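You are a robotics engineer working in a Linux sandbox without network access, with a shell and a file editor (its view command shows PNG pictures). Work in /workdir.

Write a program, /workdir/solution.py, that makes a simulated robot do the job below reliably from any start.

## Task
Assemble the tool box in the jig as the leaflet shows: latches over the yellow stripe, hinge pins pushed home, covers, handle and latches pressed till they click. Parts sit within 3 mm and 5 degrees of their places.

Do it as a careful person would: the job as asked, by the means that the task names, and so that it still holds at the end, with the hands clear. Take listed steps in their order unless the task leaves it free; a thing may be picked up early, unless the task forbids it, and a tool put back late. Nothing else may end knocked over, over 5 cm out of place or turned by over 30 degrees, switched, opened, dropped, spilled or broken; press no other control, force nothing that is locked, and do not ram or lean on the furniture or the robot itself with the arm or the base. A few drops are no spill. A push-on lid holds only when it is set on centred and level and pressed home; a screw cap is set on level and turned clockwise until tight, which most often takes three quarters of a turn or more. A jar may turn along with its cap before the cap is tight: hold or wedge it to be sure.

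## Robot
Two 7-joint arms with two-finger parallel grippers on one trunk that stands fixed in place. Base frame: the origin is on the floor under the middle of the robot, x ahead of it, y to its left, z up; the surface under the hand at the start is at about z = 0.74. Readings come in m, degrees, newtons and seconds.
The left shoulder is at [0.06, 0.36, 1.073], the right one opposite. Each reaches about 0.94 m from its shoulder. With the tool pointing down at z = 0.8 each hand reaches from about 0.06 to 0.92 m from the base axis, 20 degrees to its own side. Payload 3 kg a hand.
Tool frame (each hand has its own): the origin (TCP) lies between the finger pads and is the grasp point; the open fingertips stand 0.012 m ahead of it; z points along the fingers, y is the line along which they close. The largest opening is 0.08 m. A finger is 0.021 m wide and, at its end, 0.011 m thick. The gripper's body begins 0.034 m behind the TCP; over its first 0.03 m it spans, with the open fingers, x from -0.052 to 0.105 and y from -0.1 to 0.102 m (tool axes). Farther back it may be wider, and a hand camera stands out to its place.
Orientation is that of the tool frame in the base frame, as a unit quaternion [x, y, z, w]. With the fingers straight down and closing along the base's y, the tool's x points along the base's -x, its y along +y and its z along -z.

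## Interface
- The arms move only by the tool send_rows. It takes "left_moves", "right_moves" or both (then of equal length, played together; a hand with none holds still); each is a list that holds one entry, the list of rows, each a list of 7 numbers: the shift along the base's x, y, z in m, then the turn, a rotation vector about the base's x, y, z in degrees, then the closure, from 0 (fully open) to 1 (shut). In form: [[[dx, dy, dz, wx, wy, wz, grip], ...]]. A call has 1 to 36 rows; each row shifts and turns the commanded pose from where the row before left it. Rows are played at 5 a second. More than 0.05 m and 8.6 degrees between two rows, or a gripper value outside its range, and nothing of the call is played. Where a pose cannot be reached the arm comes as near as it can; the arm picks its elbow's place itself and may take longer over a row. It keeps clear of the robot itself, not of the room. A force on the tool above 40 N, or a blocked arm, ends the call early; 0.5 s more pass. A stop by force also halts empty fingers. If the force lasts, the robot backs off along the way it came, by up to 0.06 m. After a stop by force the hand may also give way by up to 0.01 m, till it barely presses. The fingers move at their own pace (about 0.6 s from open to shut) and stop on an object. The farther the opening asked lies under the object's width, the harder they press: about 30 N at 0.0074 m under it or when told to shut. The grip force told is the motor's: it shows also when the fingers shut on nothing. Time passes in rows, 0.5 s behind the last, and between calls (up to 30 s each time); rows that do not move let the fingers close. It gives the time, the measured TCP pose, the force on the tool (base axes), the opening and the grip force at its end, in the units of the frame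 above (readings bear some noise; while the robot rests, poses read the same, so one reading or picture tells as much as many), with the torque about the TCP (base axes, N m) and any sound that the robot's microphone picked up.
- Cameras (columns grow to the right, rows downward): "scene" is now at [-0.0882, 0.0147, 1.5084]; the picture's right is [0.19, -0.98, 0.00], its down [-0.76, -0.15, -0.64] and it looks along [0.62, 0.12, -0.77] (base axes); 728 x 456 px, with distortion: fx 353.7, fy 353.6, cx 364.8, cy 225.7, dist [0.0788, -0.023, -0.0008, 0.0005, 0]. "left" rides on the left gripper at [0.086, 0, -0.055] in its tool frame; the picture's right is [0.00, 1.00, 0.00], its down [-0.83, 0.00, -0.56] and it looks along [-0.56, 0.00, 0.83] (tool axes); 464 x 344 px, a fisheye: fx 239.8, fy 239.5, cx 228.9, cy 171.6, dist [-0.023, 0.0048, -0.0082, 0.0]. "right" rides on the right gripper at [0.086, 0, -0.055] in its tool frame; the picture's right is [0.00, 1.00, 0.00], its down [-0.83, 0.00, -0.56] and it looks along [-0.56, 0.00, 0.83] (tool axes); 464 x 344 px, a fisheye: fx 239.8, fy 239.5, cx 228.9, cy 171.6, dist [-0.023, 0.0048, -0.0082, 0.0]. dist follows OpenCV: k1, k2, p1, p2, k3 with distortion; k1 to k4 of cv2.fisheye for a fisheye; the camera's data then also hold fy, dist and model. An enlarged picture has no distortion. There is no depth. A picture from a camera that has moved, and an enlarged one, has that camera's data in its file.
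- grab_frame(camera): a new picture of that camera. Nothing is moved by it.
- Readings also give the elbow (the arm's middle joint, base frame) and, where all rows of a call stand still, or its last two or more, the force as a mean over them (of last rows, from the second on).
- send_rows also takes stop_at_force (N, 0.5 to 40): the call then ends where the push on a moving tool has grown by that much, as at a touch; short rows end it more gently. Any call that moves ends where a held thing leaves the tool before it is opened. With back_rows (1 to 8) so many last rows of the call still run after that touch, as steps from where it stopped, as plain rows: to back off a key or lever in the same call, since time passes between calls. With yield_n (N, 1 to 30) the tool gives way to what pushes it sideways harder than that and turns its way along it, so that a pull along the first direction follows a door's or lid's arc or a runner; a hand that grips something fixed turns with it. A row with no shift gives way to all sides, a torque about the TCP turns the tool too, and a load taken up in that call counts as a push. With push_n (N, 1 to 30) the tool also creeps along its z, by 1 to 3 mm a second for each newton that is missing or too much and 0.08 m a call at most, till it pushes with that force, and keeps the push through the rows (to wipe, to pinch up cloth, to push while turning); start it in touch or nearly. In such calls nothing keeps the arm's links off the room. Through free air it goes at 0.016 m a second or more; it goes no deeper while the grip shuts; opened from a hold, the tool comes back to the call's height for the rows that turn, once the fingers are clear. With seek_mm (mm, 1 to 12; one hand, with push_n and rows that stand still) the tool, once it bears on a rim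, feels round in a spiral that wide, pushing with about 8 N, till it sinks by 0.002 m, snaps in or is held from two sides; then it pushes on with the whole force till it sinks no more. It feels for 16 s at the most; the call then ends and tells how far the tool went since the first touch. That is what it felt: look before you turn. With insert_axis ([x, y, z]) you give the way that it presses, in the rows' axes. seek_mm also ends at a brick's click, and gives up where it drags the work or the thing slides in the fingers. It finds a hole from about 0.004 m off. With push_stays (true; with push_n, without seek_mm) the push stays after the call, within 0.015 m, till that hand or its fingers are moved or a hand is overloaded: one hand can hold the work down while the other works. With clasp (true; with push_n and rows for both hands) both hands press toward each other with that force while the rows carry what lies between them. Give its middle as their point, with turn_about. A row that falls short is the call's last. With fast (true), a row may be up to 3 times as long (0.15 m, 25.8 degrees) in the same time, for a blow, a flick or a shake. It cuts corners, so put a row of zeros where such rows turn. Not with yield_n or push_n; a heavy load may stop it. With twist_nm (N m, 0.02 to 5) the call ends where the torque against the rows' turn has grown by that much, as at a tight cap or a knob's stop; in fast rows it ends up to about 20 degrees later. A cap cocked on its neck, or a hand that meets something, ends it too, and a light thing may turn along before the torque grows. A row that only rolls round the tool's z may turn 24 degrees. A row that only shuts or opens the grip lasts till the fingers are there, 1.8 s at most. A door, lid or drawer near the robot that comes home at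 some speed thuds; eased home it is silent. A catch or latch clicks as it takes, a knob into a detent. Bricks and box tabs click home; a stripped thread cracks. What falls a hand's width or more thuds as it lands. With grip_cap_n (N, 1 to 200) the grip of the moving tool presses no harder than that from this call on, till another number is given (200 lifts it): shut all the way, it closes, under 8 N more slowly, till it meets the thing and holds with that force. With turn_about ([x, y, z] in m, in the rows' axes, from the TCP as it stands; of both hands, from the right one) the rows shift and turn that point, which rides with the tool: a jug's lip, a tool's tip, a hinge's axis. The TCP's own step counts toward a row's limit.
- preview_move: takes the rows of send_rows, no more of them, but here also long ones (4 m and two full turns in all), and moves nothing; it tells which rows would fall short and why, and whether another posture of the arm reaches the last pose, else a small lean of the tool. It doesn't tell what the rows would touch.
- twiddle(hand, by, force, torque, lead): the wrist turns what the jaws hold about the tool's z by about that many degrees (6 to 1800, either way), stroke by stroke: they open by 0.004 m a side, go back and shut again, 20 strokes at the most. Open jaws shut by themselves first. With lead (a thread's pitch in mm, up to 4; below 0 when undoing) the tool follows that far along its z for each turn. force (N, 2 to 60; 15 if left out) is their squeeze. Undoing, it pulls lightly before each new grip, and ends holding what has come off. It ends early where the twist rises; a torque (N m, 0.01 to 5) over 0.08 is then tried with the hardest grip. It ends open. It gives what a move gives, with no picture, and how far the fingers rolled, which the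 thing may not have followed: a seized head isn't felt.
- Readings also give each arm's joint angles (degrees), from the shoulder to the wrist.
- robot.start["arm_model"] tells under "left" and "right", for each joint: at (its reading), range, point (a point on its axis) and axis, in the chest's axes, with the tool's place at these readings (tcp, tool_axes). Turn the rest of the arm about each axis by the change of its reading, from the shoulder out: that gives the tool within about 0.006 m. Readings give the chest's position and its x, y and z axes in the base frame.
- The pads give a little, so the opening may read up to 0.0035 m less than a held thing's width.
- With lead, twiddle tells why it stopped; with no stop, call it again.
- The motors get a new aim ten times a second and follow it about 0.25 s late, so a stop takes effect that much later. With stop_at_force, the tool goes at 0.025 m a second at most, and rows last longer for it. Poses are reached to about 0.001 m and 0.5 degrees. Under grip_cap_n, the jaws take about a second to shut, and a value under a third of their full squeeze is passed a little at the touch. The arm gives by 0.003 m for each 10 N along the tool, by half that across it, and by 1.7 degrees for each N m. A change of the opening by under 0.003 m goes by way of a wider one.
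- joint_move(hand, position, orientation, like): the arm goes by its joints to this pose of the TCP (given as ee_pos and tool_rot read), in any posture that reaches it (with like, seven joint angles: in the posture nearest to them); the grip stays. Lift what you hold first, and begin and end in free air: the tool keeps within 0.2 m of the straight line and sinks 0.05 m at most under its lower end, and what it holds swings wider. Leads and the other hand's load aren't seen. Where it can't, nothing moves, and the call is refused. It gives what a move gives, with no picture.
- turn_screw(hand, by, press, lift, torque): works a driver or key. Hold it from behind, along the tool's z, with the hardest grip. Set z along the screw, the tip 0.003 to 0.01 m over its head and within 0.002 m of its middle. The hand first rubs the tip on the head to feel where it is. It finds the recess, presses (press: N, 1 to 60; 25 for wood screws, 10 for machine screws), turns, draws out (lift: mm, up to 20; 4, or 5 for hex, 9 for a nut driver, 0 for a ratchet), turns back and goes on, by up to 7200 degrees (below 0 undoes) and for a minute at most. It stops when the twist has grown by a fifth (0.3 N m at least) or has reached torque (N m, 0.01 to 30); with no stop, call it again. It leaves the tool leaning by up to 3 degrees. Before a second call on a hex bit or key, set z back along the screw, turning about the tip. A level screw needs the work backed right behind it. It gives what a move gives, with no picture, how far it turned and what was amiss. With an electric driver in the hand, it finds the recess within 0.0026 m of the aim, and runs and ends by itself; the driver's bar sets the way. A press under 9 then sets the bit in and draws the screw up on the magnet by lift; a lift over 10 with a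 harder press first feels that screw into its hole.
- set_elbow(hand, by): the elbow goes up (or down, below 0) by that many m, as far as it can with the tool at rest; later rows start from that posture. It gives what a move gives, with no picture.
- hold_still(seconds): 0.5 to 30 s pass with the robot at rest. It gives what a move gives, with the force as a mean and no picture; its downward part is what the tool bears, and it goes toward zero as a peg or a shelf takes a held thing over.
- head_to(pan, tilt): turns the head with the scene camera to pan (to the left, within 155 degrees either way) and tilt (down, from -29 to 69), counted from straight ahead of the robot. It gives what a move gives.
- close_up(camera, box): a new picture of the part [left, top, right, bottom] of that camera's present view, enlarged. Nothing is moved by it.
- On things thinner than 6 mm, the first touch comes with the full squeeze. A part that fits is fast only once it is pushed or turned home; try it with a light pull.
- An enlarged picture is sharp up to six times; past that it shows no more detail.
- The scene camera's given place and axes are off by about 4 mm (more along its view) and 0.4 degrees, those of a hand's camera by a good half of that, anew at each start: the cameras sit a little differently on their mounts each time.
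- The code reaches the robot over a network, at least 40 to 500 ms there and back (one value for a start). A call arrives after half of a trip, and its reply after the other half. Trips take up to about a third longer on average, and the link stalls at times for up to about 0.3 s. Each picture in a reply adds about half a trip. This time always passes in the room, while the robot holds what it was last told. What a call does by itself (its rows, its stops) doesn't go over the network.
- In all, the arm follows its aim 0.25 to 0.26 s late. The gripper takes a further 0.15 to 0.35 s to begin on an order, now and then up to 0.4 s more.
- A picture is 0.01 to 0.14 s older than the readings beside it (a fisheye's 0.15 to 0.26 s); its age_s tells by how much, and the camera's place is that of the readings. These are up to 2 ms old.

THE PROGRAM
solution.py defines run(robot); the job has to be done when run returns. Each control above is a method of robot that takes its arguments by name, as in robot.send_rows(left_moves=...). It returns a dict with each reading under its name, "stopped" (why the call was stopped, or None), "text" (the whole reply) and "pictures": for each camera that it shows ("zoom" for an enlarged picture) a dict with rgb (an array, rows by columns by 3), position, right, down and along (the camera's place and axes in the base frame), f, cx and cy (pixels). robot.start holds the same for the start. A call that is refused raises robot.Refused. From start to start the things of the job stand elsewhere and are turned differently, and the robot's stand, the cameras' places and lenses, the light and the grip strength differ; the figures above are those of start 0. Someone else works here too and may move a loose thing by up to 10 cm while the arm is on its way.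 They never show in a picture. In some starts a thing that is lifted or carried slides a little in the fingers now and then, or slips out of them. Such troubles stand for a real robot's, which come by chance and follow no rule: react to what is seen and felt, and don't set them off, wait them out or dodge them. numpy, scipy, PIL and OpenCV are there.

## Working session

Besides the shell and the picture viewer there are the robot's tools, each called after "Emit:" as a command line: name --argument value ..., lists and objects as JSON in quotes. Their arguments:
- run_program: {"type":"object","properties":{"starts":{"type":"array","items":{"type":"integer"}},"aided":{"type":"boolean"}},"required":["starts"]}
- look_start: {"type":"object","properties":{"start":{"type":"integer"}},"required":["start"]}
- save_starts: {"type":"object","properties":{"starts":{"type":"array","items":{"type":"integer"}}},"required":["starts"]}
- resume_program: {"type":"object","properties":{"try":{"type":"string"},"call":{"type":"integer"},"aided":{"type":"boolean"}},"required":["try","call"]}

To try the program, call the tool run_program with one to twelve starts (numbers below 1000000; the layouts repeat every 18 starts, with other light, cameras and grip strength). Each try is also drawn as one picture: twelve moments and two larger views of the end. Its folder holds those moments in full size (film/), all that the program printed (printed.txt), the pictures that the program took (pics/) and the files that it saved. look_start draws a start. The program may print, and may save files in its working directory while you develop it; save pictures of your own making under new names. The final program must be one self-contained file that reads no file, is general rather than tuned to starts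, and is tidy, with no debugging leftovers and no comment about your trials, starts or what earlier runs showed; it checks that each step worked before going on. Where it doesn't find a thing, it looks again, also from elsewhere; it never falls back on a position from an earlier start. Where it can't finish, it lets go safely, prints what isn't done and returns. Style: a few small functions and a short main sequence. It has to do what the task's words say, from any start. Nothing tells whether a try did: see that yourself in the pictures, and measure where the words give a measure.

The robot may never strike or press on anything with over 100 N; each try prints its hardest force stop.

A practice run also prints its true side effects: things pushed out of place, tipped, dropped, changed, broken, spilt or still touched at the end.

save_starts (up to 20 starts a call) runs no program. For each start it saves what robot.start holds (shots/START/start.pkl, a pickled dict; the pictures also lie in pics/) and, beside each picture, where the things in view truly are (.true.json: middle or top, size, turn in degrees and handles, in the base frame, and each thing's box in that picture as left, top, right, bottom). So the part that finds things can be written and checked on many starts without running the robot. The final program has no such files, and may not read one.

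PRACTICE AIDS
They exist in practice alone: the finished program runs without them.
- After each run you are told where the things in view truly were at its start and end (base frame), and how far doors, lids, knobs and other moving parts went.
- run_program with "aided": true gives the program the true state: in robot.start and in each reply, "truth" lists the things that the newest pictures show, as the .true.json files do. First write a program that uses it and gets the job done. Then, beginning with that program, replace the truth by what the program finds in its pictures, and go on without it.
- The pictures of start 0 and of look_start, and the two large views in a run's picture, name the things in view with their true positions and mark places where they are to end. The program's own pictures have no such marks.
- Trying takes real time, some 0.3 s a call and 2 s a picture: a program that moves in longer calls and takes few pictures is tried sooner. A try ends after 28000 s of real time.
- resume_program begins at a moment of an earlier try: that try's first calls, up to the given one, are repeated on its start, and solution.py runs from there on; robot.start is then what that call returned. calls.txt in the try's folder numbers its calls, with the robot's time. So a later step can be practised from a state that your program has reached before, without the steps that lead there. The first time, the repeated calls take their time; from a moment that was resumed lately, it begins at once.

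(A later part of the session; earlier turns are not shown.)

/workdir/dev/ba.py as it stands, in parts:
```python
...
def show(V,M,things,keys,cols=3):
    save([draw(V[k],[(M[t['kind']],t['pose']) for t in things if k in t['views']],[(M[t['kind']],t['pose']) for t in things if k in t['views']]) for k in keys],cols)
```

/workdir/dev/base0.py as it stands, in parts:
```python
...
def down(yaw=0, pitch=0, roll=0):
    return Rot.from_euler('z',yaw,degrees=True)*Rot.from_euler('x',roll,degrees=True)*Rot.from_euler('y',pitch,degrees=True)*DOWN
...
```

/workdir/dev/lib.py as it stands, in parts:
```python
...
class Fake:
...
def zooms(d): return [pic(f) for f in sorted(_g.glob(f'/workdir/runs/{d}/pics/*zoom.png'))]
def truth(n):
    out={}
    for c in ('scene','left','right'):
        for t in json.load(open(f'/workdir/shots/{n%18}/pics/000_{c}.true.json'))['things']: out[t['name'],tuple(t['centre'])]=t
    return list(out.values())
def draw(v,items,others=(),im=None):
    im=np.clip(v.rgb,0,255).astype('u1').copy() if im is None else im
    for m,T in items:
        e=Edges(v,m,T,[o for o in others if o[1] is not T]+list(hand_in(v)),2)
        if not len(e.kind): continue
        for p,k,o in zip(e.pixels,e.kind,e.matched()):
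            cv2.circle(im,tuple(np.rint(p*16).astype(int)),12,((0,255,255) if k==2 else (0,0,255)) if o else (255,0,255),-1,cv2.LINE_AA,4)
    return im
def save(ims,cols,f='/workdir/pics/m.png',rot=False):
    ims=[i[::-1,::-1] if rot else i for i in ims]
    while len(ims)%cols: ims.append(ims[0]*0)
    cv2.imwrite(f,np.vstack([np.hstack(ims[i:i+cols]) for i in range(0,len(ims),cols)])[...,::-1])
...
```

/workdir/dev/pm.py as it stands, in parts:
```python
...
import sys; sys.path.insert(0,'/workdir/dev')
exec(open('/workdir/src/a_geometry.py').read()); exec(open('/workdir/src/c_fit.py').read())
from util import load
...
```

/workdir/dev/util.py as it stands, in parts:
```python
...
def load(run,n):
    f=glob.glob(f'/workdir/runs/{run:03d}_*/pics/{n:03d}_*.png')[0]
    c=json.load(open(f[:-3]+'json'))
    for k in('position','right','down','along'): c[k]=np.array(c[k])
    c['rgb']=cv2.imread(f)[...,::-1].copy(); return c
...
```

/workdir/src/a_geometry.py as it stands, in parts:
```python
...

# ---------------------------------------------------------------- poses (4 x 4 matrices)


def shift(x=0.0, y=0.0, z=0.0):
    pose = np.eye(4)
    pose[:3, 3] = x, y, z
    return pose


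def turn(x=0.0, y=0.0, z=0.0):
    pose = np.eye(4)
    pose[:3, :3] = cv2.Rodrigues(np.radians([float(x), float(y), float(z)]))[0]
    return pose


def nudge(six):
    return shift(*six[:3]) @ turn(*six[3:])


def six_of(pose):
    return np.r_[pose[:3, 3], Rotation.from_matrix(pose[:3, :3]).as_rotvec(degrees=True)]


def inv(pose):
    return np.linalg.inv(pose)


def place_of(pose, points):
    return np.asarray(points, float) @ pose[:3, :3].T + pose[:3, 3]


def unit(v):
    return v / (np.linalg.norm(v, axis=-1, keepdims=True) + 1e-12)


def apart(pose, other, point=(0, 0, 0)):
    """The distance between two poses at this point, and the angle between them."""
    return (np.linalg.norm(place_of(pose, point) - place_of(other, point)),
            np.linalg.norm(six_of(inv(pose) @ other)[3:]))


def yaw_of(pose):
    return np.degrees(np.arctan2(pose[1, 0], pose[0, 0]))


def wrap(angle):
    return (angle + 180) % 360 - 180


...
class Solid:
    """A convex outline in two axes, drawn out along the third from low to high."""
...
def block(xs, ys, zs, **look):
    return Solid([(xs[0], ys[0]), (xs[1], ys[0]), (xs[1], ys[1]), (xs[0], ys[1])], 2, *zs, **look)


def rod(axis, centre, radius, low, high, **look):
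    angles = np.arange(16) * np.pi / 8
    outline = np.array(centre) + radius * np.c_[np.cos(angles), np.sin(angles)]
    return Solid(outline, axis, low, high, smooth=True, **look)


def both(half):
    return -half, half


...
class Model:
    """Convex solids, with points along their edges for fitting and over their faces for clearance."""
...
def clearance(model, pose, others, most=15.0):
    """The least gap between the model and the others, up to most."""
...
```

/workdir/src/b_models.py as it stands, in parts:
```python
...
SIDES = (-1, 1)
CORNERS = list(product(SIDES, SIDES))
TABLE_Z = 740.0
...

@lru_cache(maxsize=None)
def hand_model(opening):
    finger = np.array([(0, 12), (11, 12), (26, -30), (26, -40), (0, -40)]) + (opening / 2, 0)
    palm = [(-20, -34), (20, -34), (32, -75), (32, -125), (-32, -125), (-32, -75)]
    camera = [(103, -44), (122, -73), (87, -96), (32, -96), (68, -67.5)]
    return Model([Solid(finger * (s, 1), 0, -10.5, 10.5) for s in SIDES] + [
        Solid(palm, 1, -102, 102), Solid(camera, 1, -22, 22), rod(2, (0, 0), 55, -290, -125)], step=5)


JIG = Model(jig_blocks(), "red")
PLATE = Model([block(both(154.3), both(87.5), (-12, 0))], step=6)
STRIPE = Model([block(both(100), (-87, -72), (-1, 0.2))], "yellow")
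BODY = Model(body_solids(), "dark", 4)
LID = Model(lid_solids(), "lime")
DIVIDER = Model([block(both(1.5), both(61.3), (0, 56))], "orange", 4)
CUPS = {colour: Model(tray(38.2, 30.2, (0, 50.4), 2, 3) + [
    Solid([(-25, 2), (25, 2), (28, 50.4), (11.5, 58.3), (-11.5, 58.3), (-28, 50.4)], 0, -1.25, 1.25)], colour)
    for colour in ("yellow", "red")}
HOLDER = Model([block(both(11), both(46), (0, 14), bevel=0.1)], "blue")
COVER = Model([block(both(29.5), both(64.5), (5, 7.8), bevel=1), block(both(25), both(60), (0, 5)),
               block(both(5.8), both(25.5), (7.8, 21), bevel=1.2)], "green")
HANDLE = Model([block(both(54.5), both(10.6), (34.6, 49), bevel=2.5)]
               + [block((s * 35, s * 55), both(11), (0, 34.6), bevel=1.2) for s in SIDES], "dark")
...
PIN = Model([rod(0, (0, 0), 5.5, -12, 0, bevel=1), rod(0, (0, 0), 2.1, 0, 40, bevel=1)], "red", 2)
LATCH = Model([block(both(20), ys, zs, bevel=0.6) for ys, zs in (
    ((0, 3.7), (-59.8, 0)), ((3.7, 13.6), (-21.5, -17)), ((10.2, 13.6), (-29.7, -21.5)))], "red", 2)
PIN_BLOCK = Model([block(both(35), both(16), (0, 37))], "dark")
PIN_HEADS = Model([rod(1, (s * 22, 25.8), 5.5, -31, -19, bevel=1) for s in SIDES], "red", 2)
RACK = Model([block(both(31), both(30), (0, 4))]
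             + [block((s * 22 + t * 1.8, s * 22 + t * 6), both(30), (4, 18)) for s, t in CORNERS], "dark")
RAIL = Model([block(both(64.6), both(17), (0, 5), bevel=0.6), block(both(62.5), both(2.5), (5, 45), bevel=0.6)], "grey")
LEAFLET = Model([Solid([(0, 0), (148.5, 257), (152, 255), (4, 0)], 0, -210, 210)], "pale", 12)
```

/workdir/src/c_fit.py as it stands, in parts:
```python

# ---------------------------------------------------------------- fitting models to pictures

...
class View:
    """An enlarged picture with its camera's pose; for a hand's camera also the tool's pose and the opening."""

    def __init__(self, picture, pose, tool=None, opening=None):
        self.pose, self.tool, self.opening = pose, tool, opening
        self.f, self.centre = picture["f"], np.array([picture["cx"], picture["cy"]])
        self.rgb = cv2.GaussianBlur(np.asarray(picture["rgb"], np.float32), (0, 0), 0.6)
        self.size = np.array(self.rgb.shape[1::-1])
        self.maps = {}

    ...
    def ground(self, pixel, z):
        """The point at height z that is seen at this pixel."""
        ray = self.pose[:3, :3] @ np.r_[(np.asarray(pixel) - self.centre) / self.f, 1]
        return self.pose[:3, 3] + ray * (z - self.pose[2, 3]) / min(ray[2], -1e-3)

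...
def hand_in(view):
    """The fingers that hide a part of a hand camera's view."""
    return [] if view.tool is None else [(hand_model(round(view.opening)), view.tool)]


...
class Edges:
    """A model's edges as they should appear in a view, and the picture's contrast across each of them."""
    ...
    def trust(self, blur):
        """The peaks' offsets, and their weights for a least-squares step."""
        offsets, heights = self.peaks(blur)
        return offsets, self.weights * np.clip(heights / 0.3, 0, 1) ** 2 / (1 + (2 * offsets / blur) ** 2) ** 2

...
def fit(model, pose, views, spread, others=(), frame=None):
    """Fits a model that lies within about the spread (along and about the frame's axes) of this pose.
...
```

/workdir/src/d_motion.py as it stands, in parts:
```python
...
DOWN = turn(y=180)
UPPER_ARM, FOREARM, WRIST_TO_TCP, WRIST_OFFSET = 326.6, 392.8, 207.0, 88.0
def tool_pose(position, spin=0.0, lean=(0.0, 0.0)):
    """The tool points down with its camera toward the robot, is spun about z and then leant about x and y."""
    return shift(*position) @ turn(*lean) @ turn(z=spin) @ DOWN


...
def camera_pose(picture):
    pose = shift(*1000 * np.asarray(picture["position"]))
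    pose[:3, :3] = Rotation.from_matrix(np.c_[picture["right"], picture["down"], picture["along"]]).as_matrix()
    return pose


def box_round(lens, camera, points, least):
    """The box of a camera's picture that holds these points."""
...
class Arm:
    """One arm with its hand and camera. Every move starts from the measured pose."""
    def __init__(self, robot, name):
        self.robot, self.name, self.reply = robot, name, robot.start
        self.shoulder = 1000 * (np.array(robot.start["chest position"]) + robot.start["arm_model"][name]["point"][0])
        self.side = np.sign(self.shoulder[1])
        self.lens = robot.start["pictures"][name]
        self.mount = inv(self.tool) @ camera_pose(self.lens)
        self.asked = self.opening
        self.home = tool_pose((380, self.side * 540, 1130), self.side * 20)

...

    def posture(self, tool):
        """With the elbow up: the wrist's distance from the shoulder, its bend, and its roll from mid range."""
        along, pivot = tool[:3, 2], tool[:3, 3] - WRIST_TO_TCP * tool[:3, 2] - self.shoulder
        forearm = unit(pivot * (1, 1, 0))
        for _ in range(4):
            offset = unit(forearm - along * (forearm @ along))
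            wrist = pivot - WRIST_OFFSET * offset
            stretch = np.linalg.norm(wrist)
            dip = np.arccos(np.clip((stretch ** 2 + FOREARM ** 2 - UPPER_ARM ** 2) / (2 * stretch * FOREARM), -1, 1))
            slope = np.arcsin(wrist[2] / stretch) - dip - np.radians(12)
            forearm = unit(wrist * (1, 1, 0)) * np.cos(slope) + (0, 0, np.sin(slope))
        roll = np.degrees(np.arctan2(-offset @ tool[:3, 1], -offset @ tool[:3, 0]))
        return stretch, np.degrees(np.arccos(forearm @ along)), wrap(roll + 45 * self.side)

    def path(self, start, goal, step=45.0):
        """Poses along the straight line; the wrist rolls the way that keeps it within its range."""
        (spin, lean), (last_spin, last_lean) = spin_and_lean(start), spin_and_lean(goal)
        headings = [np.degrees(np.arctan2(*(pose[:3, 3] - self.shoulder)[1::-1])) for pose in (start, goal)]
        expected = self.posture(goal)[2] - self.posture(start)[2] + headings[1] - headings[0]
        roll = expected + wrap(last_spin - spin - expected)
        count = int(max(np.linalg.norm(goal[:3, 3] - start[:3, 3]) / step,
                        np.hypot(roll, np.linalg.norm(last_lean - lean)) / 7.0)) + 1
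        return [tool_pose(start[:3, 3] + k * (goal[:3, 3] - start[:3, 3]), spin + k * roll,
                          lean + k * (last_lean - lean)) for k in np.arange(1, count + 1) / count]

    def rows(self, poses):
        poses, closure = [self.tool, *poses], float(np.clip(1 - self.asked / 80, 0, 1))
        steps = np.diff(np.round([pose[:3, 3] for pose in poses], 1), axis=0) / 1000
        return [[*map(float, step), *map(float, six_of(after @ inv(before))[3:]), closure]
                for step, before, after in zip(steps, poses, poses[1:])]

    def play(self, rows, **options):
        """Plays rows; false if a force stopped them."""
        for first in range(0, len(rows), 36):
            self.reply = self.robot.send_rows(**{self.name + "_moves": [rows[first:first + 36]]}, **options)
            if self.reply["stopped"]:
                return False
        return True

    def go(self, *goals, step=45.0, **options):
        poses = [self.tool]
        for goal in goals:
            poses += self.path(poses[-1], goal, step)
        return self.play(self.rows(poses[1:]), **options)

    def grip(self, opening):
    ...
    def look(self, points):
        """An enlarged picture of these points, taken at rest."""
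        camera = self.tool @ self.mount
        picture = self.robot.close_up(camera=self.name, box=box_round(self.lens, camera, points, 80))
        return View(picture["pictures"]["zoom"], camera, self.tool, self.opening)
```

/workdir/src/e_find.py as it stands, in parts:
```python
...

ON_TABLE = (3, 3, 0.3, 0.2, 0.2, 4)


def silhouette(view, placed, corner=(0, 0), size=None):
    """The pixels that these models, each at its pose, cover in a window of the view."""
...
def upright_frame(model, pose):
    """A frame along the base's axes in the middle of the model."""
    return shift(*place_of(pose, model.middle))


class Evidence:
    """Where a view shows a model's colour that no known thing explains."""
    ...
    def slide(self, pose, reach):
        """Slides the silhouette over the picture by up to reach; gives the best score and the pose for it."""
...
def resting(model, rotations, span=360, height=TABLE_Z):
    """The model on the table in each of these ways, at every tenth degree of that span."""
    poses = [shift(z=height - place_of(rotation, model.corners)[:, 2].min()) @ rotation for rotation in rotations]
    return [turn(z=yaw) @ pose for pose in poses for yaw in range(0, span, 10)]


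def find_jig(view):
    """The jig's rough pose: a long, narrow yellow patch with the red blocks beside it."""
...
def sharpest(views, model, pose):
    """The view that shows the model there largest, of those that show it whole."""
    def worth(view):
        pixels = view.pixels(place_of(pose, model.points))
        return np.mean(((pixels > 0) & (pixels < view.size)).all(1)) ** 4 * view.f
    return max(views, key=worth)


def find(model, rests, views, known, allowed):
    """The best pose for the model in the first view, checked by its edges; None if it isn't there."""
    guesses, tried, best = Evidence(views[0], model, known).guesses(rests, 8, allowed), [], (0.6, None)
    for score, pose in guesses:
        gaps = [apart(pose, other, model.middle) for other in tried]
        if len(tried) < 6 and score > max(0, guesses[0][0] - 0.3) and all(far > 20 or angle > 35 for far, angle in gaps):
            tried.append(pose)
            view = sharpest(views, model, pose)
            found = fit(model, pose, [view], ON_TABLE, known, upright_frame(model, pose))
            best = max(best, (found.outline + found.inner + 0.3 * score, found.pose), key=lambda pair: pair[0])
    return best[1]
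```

View /workdir/pics/m.png

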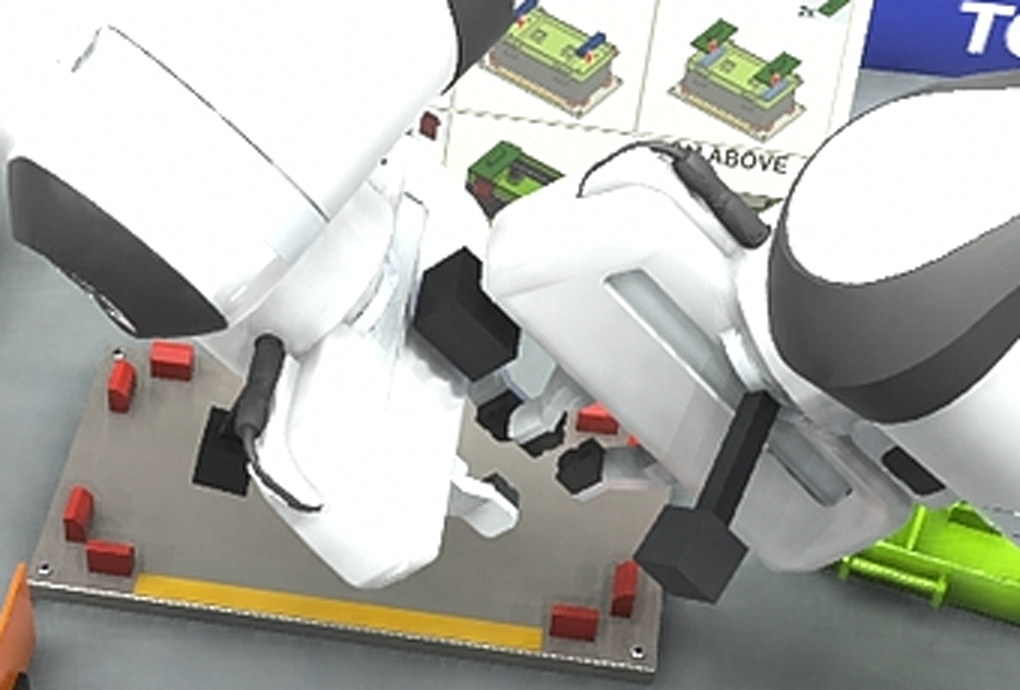

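View /workdir/runs/010_start0/film.png

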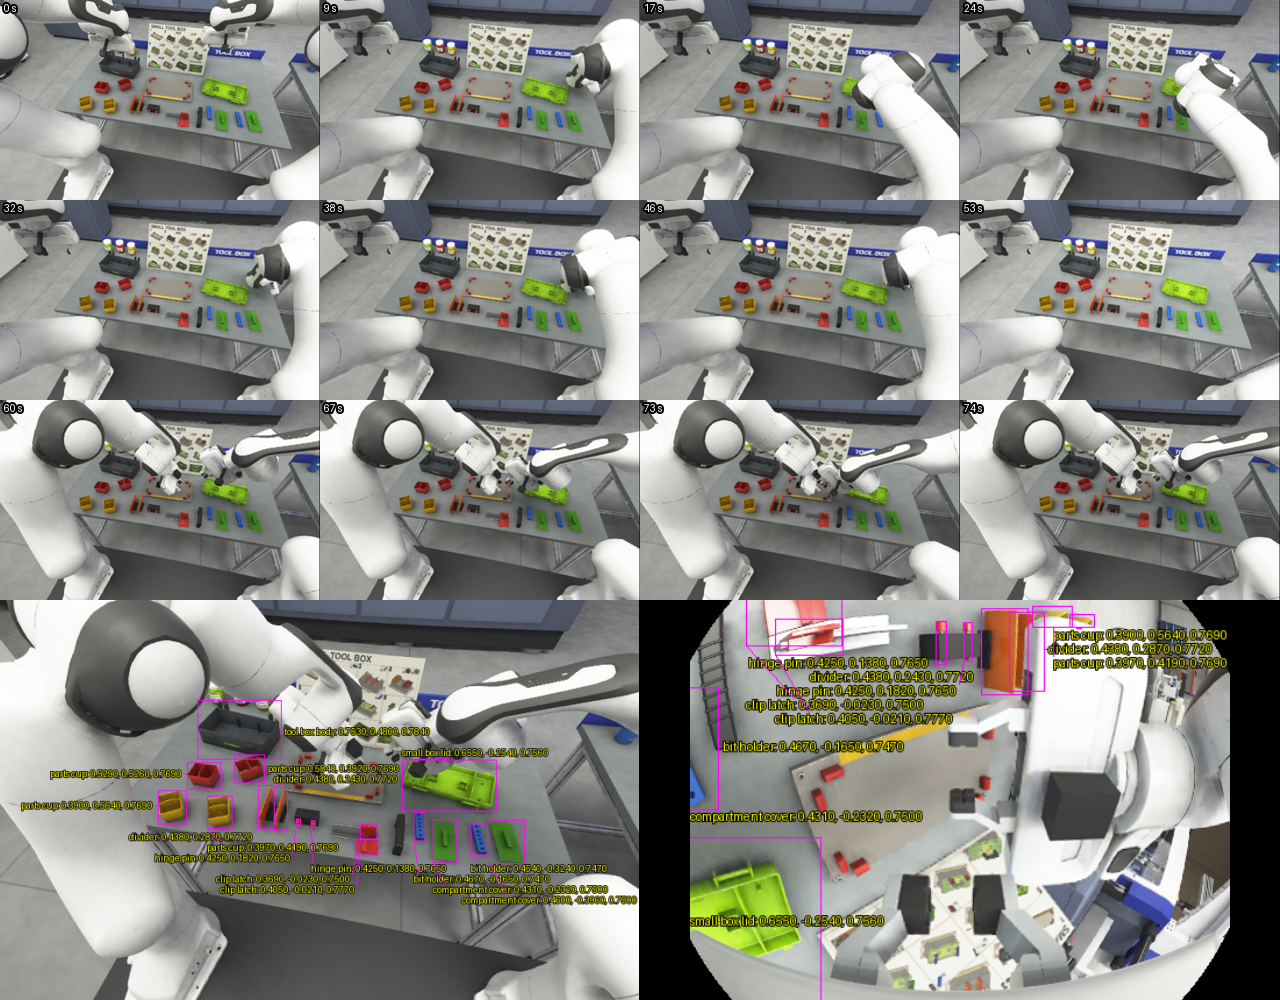

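```bash
cd /workdir
python - <<'E'
s=open('src/b_models.py').read()
a=s.index('@lru_cache'); b=s.index('JIG = Model')
s=s[:a]+'''@lru_cache(maxsize=None)
def hand_model(opening):
    finger = [[(0, 12), (11, 12), (12.5, -6), (0, -6)], [(6, -6), (12.5, -6), (26, -34), (26, -40), (6, -40)]]
    palm = [(-20, -34), (20, -34), (32, -75), (32, -125), (-32, -125), (-32, -75)]
    camera = [(98, -46), (114, -69), (90, -86), (28, -110), (28, -92), (74, -62)]
    back = [(-20, -40), (-52, -40), (-64, -54), (-64, -90), (-20, -90)]
    return Model([Solid((np.array(part) + (opening / 2, 0)) * (s, 1), 0, -10.5, 10.5) for s in SIDES for part in finger]
                 + [Solid(palm, 1, -103, 103), Solid(camera, 1, -18, 18), Solid(back, 1, -22, 22),
                    rod(2, (0, 0), 55, -290, -125)], step=5)


'''+s[b:]
s+='''FINISHED_BOX = Model([block(both(139), (-82, 83), (0, 100)), block(both(55), both(11), (100, 122))], step=6)
'''
open('src/b_models.py','w').write(s)

s=open('src/d_motion.py').read()
a=s.index('    def posture'); b=s.index('    def path')
s=s[:a]+'''    def posture(self, tools):
        """With the elbow up: the wrist's distance from the shoulder, its bend, and its roll from mid range."""
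        def dot(a, b):
            return np.sum(a * b, -1, keepdims=True)
        along = tools[..., :3, 2]
        pivot = tools[..., :3, 3] - WRIST_TO_TCP * along - self.shoulder
        forearm = unit(pivot * (1, 1, 0))
        for _ in range(4):
            offset = unit(forearm - along * dot(forearm, along))
            wrist = pivot - WRIST_OFFSET * offset
            stretch = np.sqrt(dot(wrist, wrist))
            dip = np.arccos(np.clip((stretch ** 2 + FOREARM ** 2 - UPPER_ARM ** 2) / (2 * stretch * FOREARM), -1, 1))
            slope = np.arcsin(wrist[..., 2:] / stretch) - dip - np.radians(12)
            forearm = unit(wrist * (1, 1, 0)) * np.cos(slope) + Z * np.sin(slope)
        roll = np.degrees(np.arctan2(-dot(offset, tools[..., :3, 1]), -dot(offset, tools[..., :3, 0])))
        return stretch[..., 0], np.degrees(np.arccos(dot(forearm, along)))[..., 0], wrap(roll + 45 * self.side)[..., 0]

    def strain(self, tools):
        """A cost that grows toward the arm's limits and is endless beyond them."""
        stretch, bend, roll = self.posture(tools)
        excess = np.array([(stretch - 630) / 25, (45 - bend) / 12, (np.abs(roll) - 110) / 20])
        return np.where((stretch < 705) & (bend > 22) & (np.abs(roll) < 150), np.sum(excess.clip(0) ** 2, 0), np.inf)

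'''+s[b:]
s=s.replace('''        self.asked = self.opening
''','''        self.asked, self.zoom = self.opening, 1.0
        self.load = self.hold = None
''')
s=s.replace('''    def go(self, *goals, step=45.0, **options):
        poses = [self.tool]
        for goal in goals:
            poses += self.path(poses[-1], goal, step)
        return self.play(self.rows(poses[1:]), **options)
''','''    def go(self, *goals, step=45.0, rest=0, **options):
        """Goes through the goals, then rests for so many rows; false if it was stopped."""
        poses = [self.tool]
        for goal in goals:
            poses += self.path(poses[-1], goal, step)
        return self.play(self.rows(poses[1:] + rest * poses[-1:]), **options)

    def settle(self, goal, within=0.5):
        """Takes out what friction has left between the tool and the goal."""
        for share in (1.0, 0.7, 0.7, 0.7):
            far, angle = apart(self.tool, goal)
            if far > within or angle > 0.6 * within:
                self.go(self.tool @ nudge(share * six_of(inv(self.tool) @ goal)), step=10, rest=1)
''')
s=s.replace('''        return View(picture["pictures"]["zoom"], camera, self.tool, self.opening)''','''        return View(picture["pictures"]["zoom"], camera, self.tool, self.opening, self.zoom)''')
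open('src/d_motion.py','w').write(s)

s=open('src/c_fit.py').read()
s=s.replace('def __init__(self, picture, pose, tool=None, opening=None):','def __init__(self, picture, pose, tool=None, opening=None, zoom=1.0):').replace('self.f, self.centre = picture["f"], np','self.f, self.centre = zoom * picture["f"], np')
open('src/c_fit.py','w').write(s)

s=open('src/a_geometry.py').read()
s=s.replace('''(4 x 4 matrices)

''','''(4 x 4 matrices)

X, Y, Z = np.eye(3)

''')
open('src/a_geometry.py','w').write(s)

s=open('src/e_find.py').read()
a=s.index('def find(model')
s=s[:a]+'''def refit(model, pose, views, known, spread=3.0):
    """Fits a model that rests near this pose. Its size in the picture may be off; its height is kept."""
    view = sharpest(views, model, pose)
    found = fit(model, pose, [view], (spread, spread, 3, 0.2, 0.2, 4), known, upright_frame(model, pose))
    middle = place_of(found.pose, model.middle)
    level = view.ground(view.pixels(middle), place_of(pose, model.middle)[2])
    return found._replace(pose=shift(*level - middle) @ found.pose)


def find(model, rests, views, known, allowed, least=0.6):
    """The best pose for the model in the first view, checked by its edges; None if it isn't there."""
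    guesses, tried, best = Evidence(views[0], model, known).guesses(rests, 8, allowed), [], (least, None)
    for score, pose in guesses:
        gaps = [apart(pose, other, model.middle) for other in tried]
        if len(tried) < 6 and score > max(0, guesses[0][0] - 0.3) and all(far > 20 or angle > 35 for far, angle in gaps):
            tried.append(pose)
            found = refit(model, pose, views, known, max(3.0, model.radius / 25))
            best = max(best, (found.outline + found.inner + 0.3 * score, found.pose), key=lambda pair: pair[0])
    return best[1]
'''
s=s.replace('''ON_TABLE = (3, 3, 0.3, 0.2, 0.2, 4)


''','''
''')
open('src/e_find.py','w').write(s)
E
cat > src/f_kinds.py <<'E'


# ---------------------------------------------------------------- the parts, their grips and their places

UPRIGHT = np.eye(4)
ONE_WAY, TWO_WAYS = (UPRIGHT,), (UPRIGHT, turn(z=180))
TILTS = (0, -12, 12, -24, 24, -36, 36)
Grip = namedtuple("Grip", "tool width cost")


def pinches(tips, across, way, width, cost=0.0, tilts=TILTS):
    """Grips that close across one axis and reach along the way as far as one of these tips."""
    found = []
    for tip, side, tilt in product(tips, SIDES, tilts):
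        tool = shift(*(np.array(tip) - way * 10.5 * np.sin(np.radians(abs(tilt)))))
        tool[:3, :3] = np.c_[np.cross(side * across, way), side * across, way]
        found.append(Grip(tool @ turn(y=tilt) @ shift(z=-12), width, cost + (tilt / 25) ** 2))
    return found


def wall_grips(z):
    """Grips on the walls of the body or the lid; those near the middle keep it level best."""
    return [grip for s in SIDES for grip in (
        pinches([(0, s * 63.5, z)], Y, -Z, 2.5) + pinches([(x, s * 63.5, z) for x in both(25)], Y, -Z, 2.5, 2)
        + pinches([(s * 128.5, y, z) for y in (-30, 0, 30)], X, -Z, 2.5, 12))]


def pin_grips(corner, width):
    """Grips from above or aslant from behind, with the fingers' foremost corner at this point."""
    return [Grip(shift(*corner) @ turn(y=-tilt) @ shift(-10.5, 0, 12) @ turn(z=spin) @ DOWN, width,
                 (tilt / 25) ** 2 + spin / 180) for tilt in (0, 12, 24, 36) for spin in (0, 180)]


def presses(point):
    """Ways for the shut fingers to bear down on this point."""
    return [grip for across in (X, Y) for grip in pinches([point], across, -Z, 0, tilts=TILTS[:5])]


class Kind:
    """What is known of a kind of part.

    twins: the turns that leave it as it was; rests: the ways it lies on the table; way: the direction in which it
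    goes in; lead: how far before its place it begins to enter; short: how far before its place the fingers let go;
    pushes: the ways in which the shut fingers then push it home."""

    def __init__(self, name, model, grips, twins, lead, rests=ONE_WAY, way=-Z, short=0.0, pushes=()):
        self.name, self.model, self.grips, self.twins, self.rests = name, model, grips, twins, rests
        self.lead, self.way, self.short, self.pushes = lead, way, short, pushes


KINDS = {kind.name: kind for kind in (
    Kind("body", BODY, wall_grips(48), ONE_WAY, 22),
    Kind("lid", LID, wall_grips(13) + pinches([(x, 0, 13) for x in both(72.3)], X, -Z, 2.6, 2), ONE_WAY, 24),
    *(Kind(colour + " cup", CUPS[colour], pinches([(0, 0, 41)], X, -Z, 2.5), TWO_WAYS, 68) for colour in CUPS),
    Kind("cover", COVER, pinches([(0, 0, 9.5)], X, -Z, 11.6), TWO_WAYS, 10, pushes=presses((0, 0, 21))),
    Kind("holder", HOLDER, pinches([(0, 0, 5)], X, -Z, 22), TWO_WAYS, 28, short=3, pushes=presses((0, 0, 14))),
    Kind("divider", DIVIDER, pinches([(0, 0, 39)], X, -Z, 3), TWO_WAYS, 68),
    Kind("pin", PIN, pin_grips((1.5, 0, -6), 11), [turn(x=roll) for roll in range(0, 360, 10)], 43,
         way=X, short=7.5, pushes=pin_grips((-12, 0, -1), 0)),
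    Kind("handle", HANDLE, pinches([(0, 0, 32)], Y, -Z, 21.2), TWO_WAYS, 16, pushes=presses((0, 0, 49))),
    Kind("latch", LATCH, pinches([(0, 1.85, -11)], Y, -Z, 3.7) + pinches([(0, 1.2, -29)], X, -Y, 40)
         + pinches([(0, 5, -23.3)], Z, -Y, 12.7, 2), ONE_WAY, 45, rests=(turn(x=90),), pushes=presses((0, 1.85, 0))))}

# The leaflet's steps: the kind of part, what it goes into, and its pose there.
STEPS = [("body", "jig", UPRIGHT),
         *(("divider", "body", shift(s * 43, 0, 2.5)) for s in SIDES),
         *((("yellow" if s < 0 else "red") + " cup", "body", shift(s * 87, -t * 31, 2.5)) for s, t in CORNERS),
         ("lid", "body", shift(z=64.6)),
         *(("pin", "body", shift(s * 125, 74.2, 80.8) @ turn(z=90 + s * 90)) for s in SIDES),
         *(("holder", "lid", shift(s * 100.8, 0, 7.5)) for s in SIDES),
         *(("cover", "lid", shift(s * 100.6, 0, 27)) for s in SIDES),
         ("handle", "lid", shift(z=7.5)),
         *(("latch", "lid", shift(s * 75.25, -79.7, 46.7)) for s in SIDES)]
E
cat > src/g_bench.py <<'E'


# ---------------------------------------------------------------- the bench: what lies where, and moving over it


class Trouble(Exception):
    """Something is not as it should be; the step is taken up again after a new look."""


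class Thing:
    """A part (with its kind) or a fixture (without); a part is loose until it sits in the box."""

    def __init__(self, model, pose, kind=None):
        self.model, self.pose, self.kind, self.loose = model, pose, kind, kind is not None

    @property
    def corners(self):
        return place_of(self.pose, self.model.corners)

    @property
    def middle(self):
        return place_of(self.pose, self.model.middle)


class Bench:
    def __init__(self, robot):
        self.robot, self.things, self.named = robot, [], {}
        self.arms = [Arm(robot, "left"), Arm(robot, "right")]
        self.head_fix = np.eye(4)

    def add(self, model, pose, kind=None):
        self.things.append(Thing(model, pose, kind))
        return self.things[-1]

    def around(self, *left_out):
        """Models and poses of all things but these and those in the hands."""
        left_out += tuple(arm.load for arm in self.arms)
        return [(thing.model, thing.pose) for thing in self.things if thing not in left_out]

    def other(self, arm):
        return self.arms[1 - self.arms.index(arm)]

    def of_kind(self, kind):
        return [thing for thing in self.things if thing.kind is kind]

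    def on_table(self, point):
        x, y, _ = place_of(inv(self.named["jig"].pose), point)
        return abs(x) < 650 and -310 < y < 290


def shapes(arm, tool):
    """The models and poses of a hand and its load, were the tool there."""
    hand = [(hand_model(round(max(arm.asked, arm.opening))), tool)]
    return hand + ([(arm.load.model, tool @ arm.hold)] if arm.load else [])


def lowest(placed):
    return min(place_of(pose, model.corners)[:, 2].min() for model, pose in placed)


def raised(arm, tool, floor):
    return shift(z=max(0, floor - lowest(shapes(arm, tool)))) @ tool


def travel(bench, arm, goal):
    """Takes a hand and its load to the goal: up, across above all parts and clear of the leaflet, and down."""
    start, (far, angle) = arm.tool, apart(arm.tool, goal)
    leaflet = [(model, pose) for model, pose in bench.around() if model is LEAFLET]
    floor = max([TABLE_Z + 105] + [t.corners[:, 2].max() + 15 for t in bench.things if not t.loose and t.model is not LEAFLET])
    route = []
    for back in (0, 60, 120, 180) if far > 25 or angle > 8 else ():
        corners = [shift(x=-by) @ raised(arm, pose, floor) for pose, by in ((start, 0), (start, back), (goal, back), (goal, 0))]
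        route = corners[:1] + [raised(arm, pose, floor) for a, b in zip(corners, corners[1:])
                               if apart(a, b) > (1e-6, 1) for pose in arm.path(a, b)]
        gaps = [min(clearance(model, pose, leaflet, 25) for model, pose in shapes(arm, tool)) for tool in route]
        if min(gaps) >= min(gaps[0], gaps[-1]) - 2:
            break
    if not arm.go(*route, goal, rest=2):
        raise Trouble("the %s hand was stopped on its way" % arm.name)


def park(bench, *arms):
    for arm in arms:
        if apart(arm.tool, arm.home)[0] > 30:
            travel(bench, arm, arm.home)


def viewpoint(arm, point, spin=0.0, distance=260.0):
    """A tool pose from which the hand's camera looks at the point, and the arm's strain there."""
    heading = np.arctan2(*(point - arm.shoulder)[1::-1])
    poses = []
    for lean in range(0, 50, 5):
        tool = tool_pose((0, 0, 0), np.degrees(heading) + spin, lean * np.array([np.sin(heading), -np.cos(heading)]))
        poses.append(shift(*point - place_of(tool @ arm.mount, (0, -0.2 * distance, distance))) @ tool)
    costs = arm.strain(np.array(poses)) + np.arange(len(poses)) * 0.3
    return poses[np.argmin(costs)], costs.min()


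def head_views(bench):
    """With the arms out of the way: a view of all that is within reach, and three closer ones."""
    park(bench, *bench.arms)
    lens, views = bench.robot.start["pictures"]["scene"], []
    for xs, ys in (((300, 1080), both(720)), ((300, 1050), (150, 720)), ((300, 900), both(300)), ((300, 1050), (-720, -150))):
        box = box_round(lens, camera_pose(lens), list(product(xs, ys, (TABLE_Z, TABLE_Z + 60))), 100)
        picture = bench.robot.close_up(camera="scene", box=box)["pictures"]["zoom"]
        views.append(View(picture, bench.head_fix @ camera_pose(picture)))
    return views


def calibrate(bench):
    """Fits the hand cameras' mounts and the jig's pose to views of the jig from several sides."""
    jig, shots = bench.named["jig"], []
    for arm in bench.arms:
        for spin, x, distance in ((-70, 0, 270), (0, -110, 190), (0, 110, 190), (70, 0, 270)):
            tool, strain = viewpoint(arm, place_of(jig.pose, (x, -20, 0)), spin - 30 * arm.side, distance)
            if np.isfinite(strain):
                travel(bench, arm, raised(arm, tool, TABLE_Z + 105))
                view = arm.look(jig.corners)
                found = fit(JIG, jig.pose, [view], (4, 4, 3, 0.5, 0.5, 1), bench.around(jig))
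                shots.append((bench.arms.index(arm), Edges(view, JIG, found.pose, bench.around(jig) + hand_in(view), 2), found))
        park(bench, arm)
    shots = [(k, edges, found.pose, *edges.trust(2.0)) for k, edges, found in shots if found.outline > 0.3]
    spread = np.array([3, 3, 3, 0.4, 0.4, 0.4, 0.005] * 2 + [10, 10, 0.2, 0.03, 0.03, 1])

    def misfit(values):
        errors = [values / spread]
        for k, edges, pose, offsets, weights in shots:
            view, own = edges.view, values[7 * k:7 * k + 7]
            seen = view.pose @ inv(view.pose @ nudge(own[:6])) @ jig.pose @ nudge(values[14:]) @ inv(pose)
            pixels = view.centre + (view.pixels(place_of(seen, edges.points)) - view.centre) * (1 + own[6])
            errors.append((np.sum((pixels - edges.pixels) * edges.normals, 1) - offsets) * np.sqrt(weights))
        return np.concatenate(errors)

    values = least_squares(misfit, np.zeros(20), x_scale=spread, loss="soft_l1").x
    for arm, own in zip(bench.arms, values[:14].reshape(2, 7)):
        arm.mount, arm.zoom = arm.mount @ nudge(own[:6]), arm.zoom * (1 + own[6])
    bench.head_fix = jig.pose @ nudge(values[14:]) @ inv(jig.pose)
    for thing in bench.things:
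        thing.pose = bench.head_fix @ thing.pose


def find_pins(bench, views):
    """The two pins in their block, which stands square to the jig."""
    square = shift(z=TABLE_Z) @ turn(z=yaw_of(bench.named["jig"].pose))
    heads = find(PIN_HEADS, [square], views[2:3], bench.around(), bench.on_table)
    if heads is not None:
        bench.named["pin block"] = bench.add(PIN_BLOCK, shift(*heads[:2, 3]) @ square)
        for s in SIDES:
            bench.add(PIN, bench.named["pin block"].pose @ shift(s * 22, -19, 25.8) @ turn(z=90), KINDS["pin"])


def find_parts(bench, kind, views):
    """Adds the parts of this kind that are missing from the bench and that the views show."""
    height = TABLE_Z + 4 * (kind.model is DIVIDER)
    rests = resting(kind.model, kind.rests, 360 // min(2, len(kind.twins)), height)
    for _ in range(sum(name == kind.name for name, _, _ in STEPS) - len(bench.of_kind(kind))):
        pose = find(kind.model, rests, views, bench.around(), bench.on_table)
        if pose is not None:
            bench.add(kind.model, pose, kind)


def first_survey(bench, views):
    """Finds the jig, the leaflet, the parts and their stands."""
    pose = find_jig(views[0])
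    if pose is None:
        raise Trouble("the jig is not in sight")
    pose = refit(JIG, pose, views, []).pose
    pose = shift(*pose[:2, 3], TABLE_Z + 12) @ turn(z=yaw_of(pose))
    square = shift(z=TABLE_Z) @ turn(z=yaw_of(pose))
    bench.named["jig"], _, _ = (bench.add(model, pose) for model in (JIG, PLATE, STRIPE))
    guesses = Evidence(views[0], LEAFLET, []).guesses([square], 4, lambda point: 0 < place_of(inv(pose), point)[1] < 500)
    for _, guess in guesses[:1]:
        bench.add(LEAFLET, fit(LEAFLET, guess, views[:1], (15, 15, 1, 0.3, 0.3, 4)).pose)
    for kind in KINDS.values():
        if kind.model is PIN:
            find_pins(bench, views)
        elif kind.model is LATCH and "pin block" in bench.named:
            row = inv(bench.named["pin block"].pose)
            rail = find(RAIL, [square], views, bench.around(), lambda point: abs(place_of(row, point)[1]) < 45, 0.3)
            if rail is not None:
                bench.named["rail"] = bench.add(RAIL, shift(*rail[:2, 3]) @ square)
        if kind.model is not PIN:
            find_parts(bench, kind, views)
        if kind.model is DIVIDER and len(bench.of_kind(kind)) == 2:
            bench.add(RACK, shift(*np.mean([thing.pose[:2, 3] for thing in bench.of_kind(kind)], 0)) @ square)
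E
cat > /tmp/t.py <<'E'
exec(open('/workdir/dev/lib.py').read())
J={0:(615,100),1:(765,100),2:(615,0),3:(715,0),4:(615,-50),5:(665,0),6:(665,-50),7:(615,50),8:(765,0)}
ims=[]; out={}
names={id(v):k for k,v in globals().items() if isinstance(v,Model)}; names.update({id(v):k for k,v in CUPS.items()})
for s in range(9):
    z=zooms(f'009_start{s}'); V=[View(p,camera_pose(p)) for p in z][:4]; v=V[0]
    t=time.time(); b=Bench(Fake(s)); first_survey(b,V)
    ims.append(draw(v,b.around(),b.around())[0:330])
    fix=shift(*J[s],752)@turn(z=-90)@inv(b.named['jig'].pose)
    T=truth(s); line='fix %s'%six_of(inv(b.named['jig'].pose)@fix@b.named['jig'].pose)[[0,1,5]]
    for th in b.things: th.pose=fix@th.pose
    out[s]=[(names[id(th.model)],th.pose,th.kind and th.kind.name) for th in b.things]
    for th in b.things[3:]:
        name=th.kind.name.split()[-1] if th.kind else names[id(th.model)]; c=th.middle; p=th.pose
        tt=[x for x in T if name in x['name'].split()[-1]]
        if tt:
            x=min(tt,key=lambda x:np.linalg.norm(np.array(x['centre'][:2])*1000-c[:2])); e='%d,%d'%(np.linalg.norm(np.array(x['centre'][:2])*1000-c[:2]),wrap((yaw_of(p)-x['yaw'])*(1 if name in('body','lid','latch') else 2)))
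        else: e='%d,%d,%d'%(*(p[:2,3]-J[s]),yaw_of(p))
        line+=' %s[%s]'%(name[:5],e)
    print(s,round(time.time()-t),line)
save([i[:,40:690] for i in ims],3)
pickle.dump(out,open('/tmp/benches.pkl','wb'))
E
python /tmp/t.py
```

```text
0 24 fix [-4.55 -9.43 -0.17] LEAFL[184,-11,-90] body[2,0] lid[2,0] cup[2,1] cup[4,-4] cup[4,-2] cup[2,0] cover[1,0] cover[3,0] holde[1,0] holde[2,0] divid[2,0] divid[1,0] RACK[-178,164,-90] PIN_B[-185,60,-90] pin[0,-180] pin[0,-180] handl[-199,-206,-2] RAIL[-206,-85,-90] latch[3,0] latch[10,0]
1 26 fix [-3.73 -1.72 -0.13] LEAFL[198,-8,-89] body[1,0] lid[2,0] cup[2,0] cup[3,1] cup[1,0] cup[2,-1] cover[3,0] cover[1,0] holde[1,0] holde[1,0] divid[1,0] divid[1,0] RACK[-177,166,-90] PIN_B[-101,235,-90] pin[194,-180] pin[155,-180] handl[-106,-108,93] RAIL[-93,-138,-90] latch[1,1] latch[2,1]
2 30 fix [3.24 0.31 0.05] LEAFL[135,9,-92] body[3,0] lid[1,0] cup[2,0] cup[3,0] cup[1,1] cup[2,0] cover[1,0] cover[3,0] holde[1,-1] holde[2,0] divid[1,0] divid[0,0] RACK[-177,166,-90] handl[-150,-51,101] latch[0,0] latch[1,-2]
3 31 fix [ 1.65 10.84  0.05] LEAFL[180,46,-87] body[4,0] lid[11,0] cup[6,2] cup[8,0] cup[5,1] cup[7,0] cover[5,0] cover[9,3] holde[3,-1] holde[3,0] divid[4,0] divid[4,0] RACK[-173,162,-90] handl[-246,26,85] latch[2,0] latch[4,178]
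4 29 fix [-2.95 10.63  0.22] LEAFL[216,-4,-93] body[2,0] lid[3,0] cup[3,0] cup[3,0] cup[2,1] cup[3,1] cover[3,0] cover[3,0] holde[3,1] holde[2,0] divid[2,0] divid[2,0] RACK[-174,164,-90] PIN_B[-155,-54,-90] pin[76,-180] pin[118,-180] handl[-124,-89,82] RAIL[-205,-20,-90] latch[3,0] latch[6,-8]
5 29 fix [-0.1  -6.47 -0.45] LEAFL[171,-85,-85] body[0,0] lid[1,0] cup[2,0] cup[1,0] cup[1,0] cup[1,0] cover[1,0] cover[2,0] holde[0,0] holde[0,0] divid[0,0] divid[0,0] RACK[-177,165,-90] handl[-145,-109,106] latch[0,0] latch[0,0]
6 30 fix [ 0.07 10.53 -0.34] LEAFL[210,10,-90] body[6,0] lid[7,0] cup[4,1] cup[8,3] cup[6,1] cup[4,2] cover[5,0] cover[6,0] holde[5,0] holde[4,0] divid[2,0] divid[3,0] RACK[-174,163,-90] handl[113,-202,35] latch[3,0] latch[6,1]
7 30 fix [ 5.52 -4.43 -0.01] LEAFL[200,-37,-84] body[1,0] lid[1,0] cup[0,1] cup[0,0] cup[0,2] cup[0,0] cover[0,0] cover[0,0] holde[0,0] holde[0,0] divid[0,0] divid[0,0] RACK[-177,164,-90] PIN_B[67,-227,-90] pin[350,-180] pin[382,-180] handl[-151,-92,103] RAIL[113,-720,-90] latch[2,0] latch[0,0]
8 27 fix [ 3.52 -1.36 -0.31] LEAFL[177,-75,-85] body[1,0] lid[1,0] cup[1,0] cup[1,0] cup[1,0] cup[1,0] cover[1,0] cover[1,1] holde[0,0] holde[0,0] divid[1,0] divid[1,0] RACK[-176,165,-90] PIN_B[-36,-157,-90] pin[228,-180] pin[263,-180] handl[-116,38,78] RAIL[-63,216,-90] latch[15,-142] latch[0,0]
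```

```bash
cd /workdir; python - <<'E'
s=open('src/g_bench.py').read()
a=s.index('    bench.head_fix = jig.pose @ nudge')
s=s[:a]+'''    for thing in bench.things[:3]:
        thing.pose = thing.pose @ nudge(values[14:])


def find_station(bench, views):
    """Finds the jig and the leaflet, and brings all three cameras to agree on the jig."""
    pose = find_jig(views[0])
    if pose is None:
        raise Trouble("the jig is not in sight")
    pose = refit(JIG, pose, views, []).pose
    seen = fit(JIG, pose, [sharpest(views, JIG, pose)], (4, 4, 8, 0.02, 0.02, 1)).pose
    pose = shift(*pose[:2, 3], TABLE_Z + 12) @ turn(z=yaw_of(pose))
    jig, _, _ = (bench.add(model, pose) for model in (JIG, PLATE, STRIPE))
    bench.named["jig"] = jig
    behind = Evidence(views[0], LEAFLET, []).guesses([bench.square()], 4, lambda at: 0 < place_of(inv(pose), at)[1] < 500)
    for _, guess in behind[:1]:
        bench.add(LEAFLET, fit(LEAFLET, guess, views[:1], (15, 15, 1, 0.3, 0.3, 4)).pose)
    calibrate(bench)
    bench.head_fix = jig.pose @ inv(seen)
    for view in views:
        view.pose = bench.head_fix @ view.pose


def find_pin_block(bench, views):
    """The dark block from which two red heads stand out, and the pins in it."""
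    guesses = Evidence(views[0], PIN_BLOCK, bench.around()).guesses([bench.square()], 8, bench.on_table)
    fits = [refit(PIN_HEADS, pose, views, bench.around(), 4) for _, pose in guesses]
    redness = [Evidence(views[2], PIN_HEADS, bench.around()).slide(found.pose, 2)[0] + found.outline for found in fits]
    if fits and max(redness) > 0.5:
        stand = bench.add(PIN_BLOCK, bench.square(fits[np.argmax(redness)].pose))
        for s in SIDES:
            bench.add(PIN, stand.pose @ shift(s * 22, -19, 25.8) @ turn(z=90), KINDS["pin"])


def find_rail(bench, views):
    """The grey rail, which stands in a row with the other stands."""
    for row in [inv(pose) for model, pose in bench.around() if model is PIN_BLOCK]:
        pose = find(RAIL, [bench.square()], views[2:3], bench.around(), lambda at: abs(place_of(row, at)[1]) < 45, 0.3)
        if pose is not None:
            bench.add(RAIL, bench.square(pose))


def find_parts(bench, kind, views):
    """Adds the parts of this kind that are missing from the bench and that the views show."""
    height = TABLE_Z + 4 * (kind.model is DIVIDER)
    rests = resting(kind.model, kind.rests, 360 // min(2, len(kind.twins)), height)
    for _ in range(sum(name == kind.name for name, _, _ in STEPS) - len(bench.of_kind(kind))):
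        pose = find(kind.model, rests, views, bench.around(), bench.on_table)
        if pose is not None:
            bench.add(kind.model, pose, kind)


def first_survey(bench, views):
    """Finds the parts and their stands, the large ones first."""
    for name in ("body", "lid", "yellow cup", "red cup", "cover", "holder", "divider", "handle"):
        find_parts(bench, KINDS[name], views)
    dividers = [thing.pose for thing in bench.of_kind(KINDS["divider"])]
    if len(dividers) == 2:
        bench.add(RACK, bench.square(np.mean(dividers, 0)))
    find_pin_block(bench, views)
    find_rail(bench, views)
    find_parts(bench, KINDS["latch"], views)
'''
s=s.replace('''    def on_table(self''','''    def square(self, pose=UPRIGHT):
        """A pose on the table at that place, square to the jig."""
        return shift(*pose[:2, 3], TABLE_Z) @ turn(z=yaw_of(self.named["jig"].pose))

    def on_table(self''')
open('src/g_bench.py','w').write(s)
s=open('/tmp/t.py').read()
s=s.replace('''t=time.time(); b=Bench(Fake(s)); first_survey(b,V)''','''t=time.time(); b=Bench(Fake(s))
    def calibrate(b):
        for th in b.things[:3]: th.pose=shift(*J[s],752)@turn(z=-90)
    find_station(b,V); first_survey(b,V)''').replace("'fix %s'%six_of(inv(b.named['jig'].pose)@fix@b.named['jig'].pose)[[0,1,5]]","'fix %s'%(place_of(b.head_fix,(*J[s],752))-(*J[s],752))")
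s=s.replace("for s in range(9):","for s in map(int,sys.argv[1:]):").replace("'/tmp/benches.pkl'","'/tmp/benches%s.pkl'%sys.argv[1]").replace("save([i[:,40:690] for i in ims],3)","save([i[:,40:690] for i in ims],3,'/workdir/pics/s%s.png'%sys.argv[1])")
open('/tmp/t.py','w').write(s)
E
(python /tmp/t.py 0 1 2 3 4 > /tmp/o1 2>&1 & python /tmp/t.py 5 6 7 8 > /tmp/o2 2>&1; wait); cat /tmp/o1 /tmp/o2
```

```text
0 25 fix [-8.1   4.71 -1.36] LEAFL[193,-15,-90] body[0,0] lid[0,0] cup[1,1] cup[2,-3] cup[2,-1] cup[2,-4] cover[0,0] cover[1,0] holde[0,-1] holde[0,0] divid[1,0] divid[0,0] handl[-199,-205,-2] RACK[-178,164,-90] PIN_B[-184,60,-90] pin[0,-180] pin[0,-180] RAIL[-206,-85,-90] latch[3,0] latch[10,0]
1 23 fix [ 3.09  4.21 -4.27] LEAFL[199,-12,-89] body[0,0] lid[1,0] cup[0,0] cup[1,1] cup[0,0] cup[0,0] cover[1,0] cover[0,0] holde[0,0] holde[0,0] divid[0,0] divid[0,0] handl[-105,-107,93] RACK[-176,165,-90] PIN_B[-184,60,-90] pin[0,-180] pin[0,-180] RAIL[-210,-83,-90] latch[2,1] latch[0,1]
2 25 fix [ 4.32 -3.22 -4.23] LEAFL[134,12,-92] body[0,0] lid[2,0] cup[0,0] cup[0,0] cup[0,2] cup[0,0] cover[1,0] cover[0,0] holde[0,-1] holde[0,0] divid[0,0] divid[0,0] handl[-149,-50,101] RACK[-176,165,-90] PIN_B[-184,59,-90] pin[0,-180] pin[0,-180] RAIL[-229,-80,-90] latch[0,0] latch[1,-1]
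3 29 fix [-0.52 -1.66 10.8 ] LEAFL[169,48,-87] body[0,0] lid[3,0] cup[1,2] cup[0,0] cup[1,2] cup[1,0] cover[0,0] cover[1,0] holde[1,-1] holde[0,0] divid[0,0] divid[0,0] handl[-251,27,85] RACK[-176,164,-90] PIN_B[-183,59,-90] pin[1,-180] pin[1,-180] RAIL[-208,-85,-90] latch[0,0] latch[0,0]
4 23 fix [5.94 3.3  5.09] LEAFL[205,-8,-93] body[0,0] lid[1,0] cup[0,0] cup[0,0] cup[0,0] cup[0,0] cover[0,0] cover[1,0] holde[0,1] holde[0,0] divid[0,0] divid[0,0] handl[-125,-90,82] RACK[-177,164,-90] PIN_B[-183,59,-90] pin[1,-180] pin[1,-180] RAIL[-210,-83,-90] latch[1,0] latch[0,0]
5 25 fix [-5.28  0.09 -1.18] LEAFL[178,-84,-84] body[0,0] lid[1,0] cup[1,0] cup[0,0] cup[1,0] cup[0,0] cover[0,0] cover[1,0] holde[0,0] holde[0,0] divid[0,0] divid[0,0] handl[-145,-109,106] RACK[-176,165,-90] PIN_B[-184,60,-90] pin[0,-180] pin[0,-180] RAIL[-210,-84,-90] latch[0,0] latch[0,0]
6 23 fix [-0.18  0.67 10.91] LEAFL[200,11,-90] body[1,0] lid[1,0] cup[0,2] cup[0,2] cup[0,0] cup[1,-1] cover[1,0] cover[1,0] holde[0,0] holde[1,0] divid[0,0] divid[0,0] handl[115,-205,36] RACK[-177,165,-90] PIN_B[-183,60,-90] pin[1,-180] pin[1,-180] RAIL[-210,-82,-90] latch[0,0] latch[5,0]
7 25 fix [-4.36 -5.52 -0.06] LEAFL[204,-32,-84] body[1,0] lid[1,0] cup[0,0] cup[0,0] cup[0,0] cup[0,2] cover[0,0] cover[0,0] holde[0,0] holde[0,0] divid[0,0] divid[0,0] handl[-151,-92,103] RACK[-177,164,-90] PIN_B[-184,60,-90] pin[0,-180] pin[0,-180] RAIL[-212,-91,-90] latch[2,1] latch[0,0]
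8 27 fix [ 0.79 -3.51 -1.89] LEAFL[179,-71,-85] body[0,0] lid[2,0] cup[0,0] cup[0,0] cup[1,0] cup[0,-1] cover[0,0] cover[1,1] holde[0,0] holde[0,0] divid[0,0] divid[1,0] handl[-116,38,78] RACK[-175,165,-90] PIN_B[-184,60,-90] pin[0,-180] pin[0,-180] RAIL[-211,-85,-90] latch[0,2] latch[5,-6]
```

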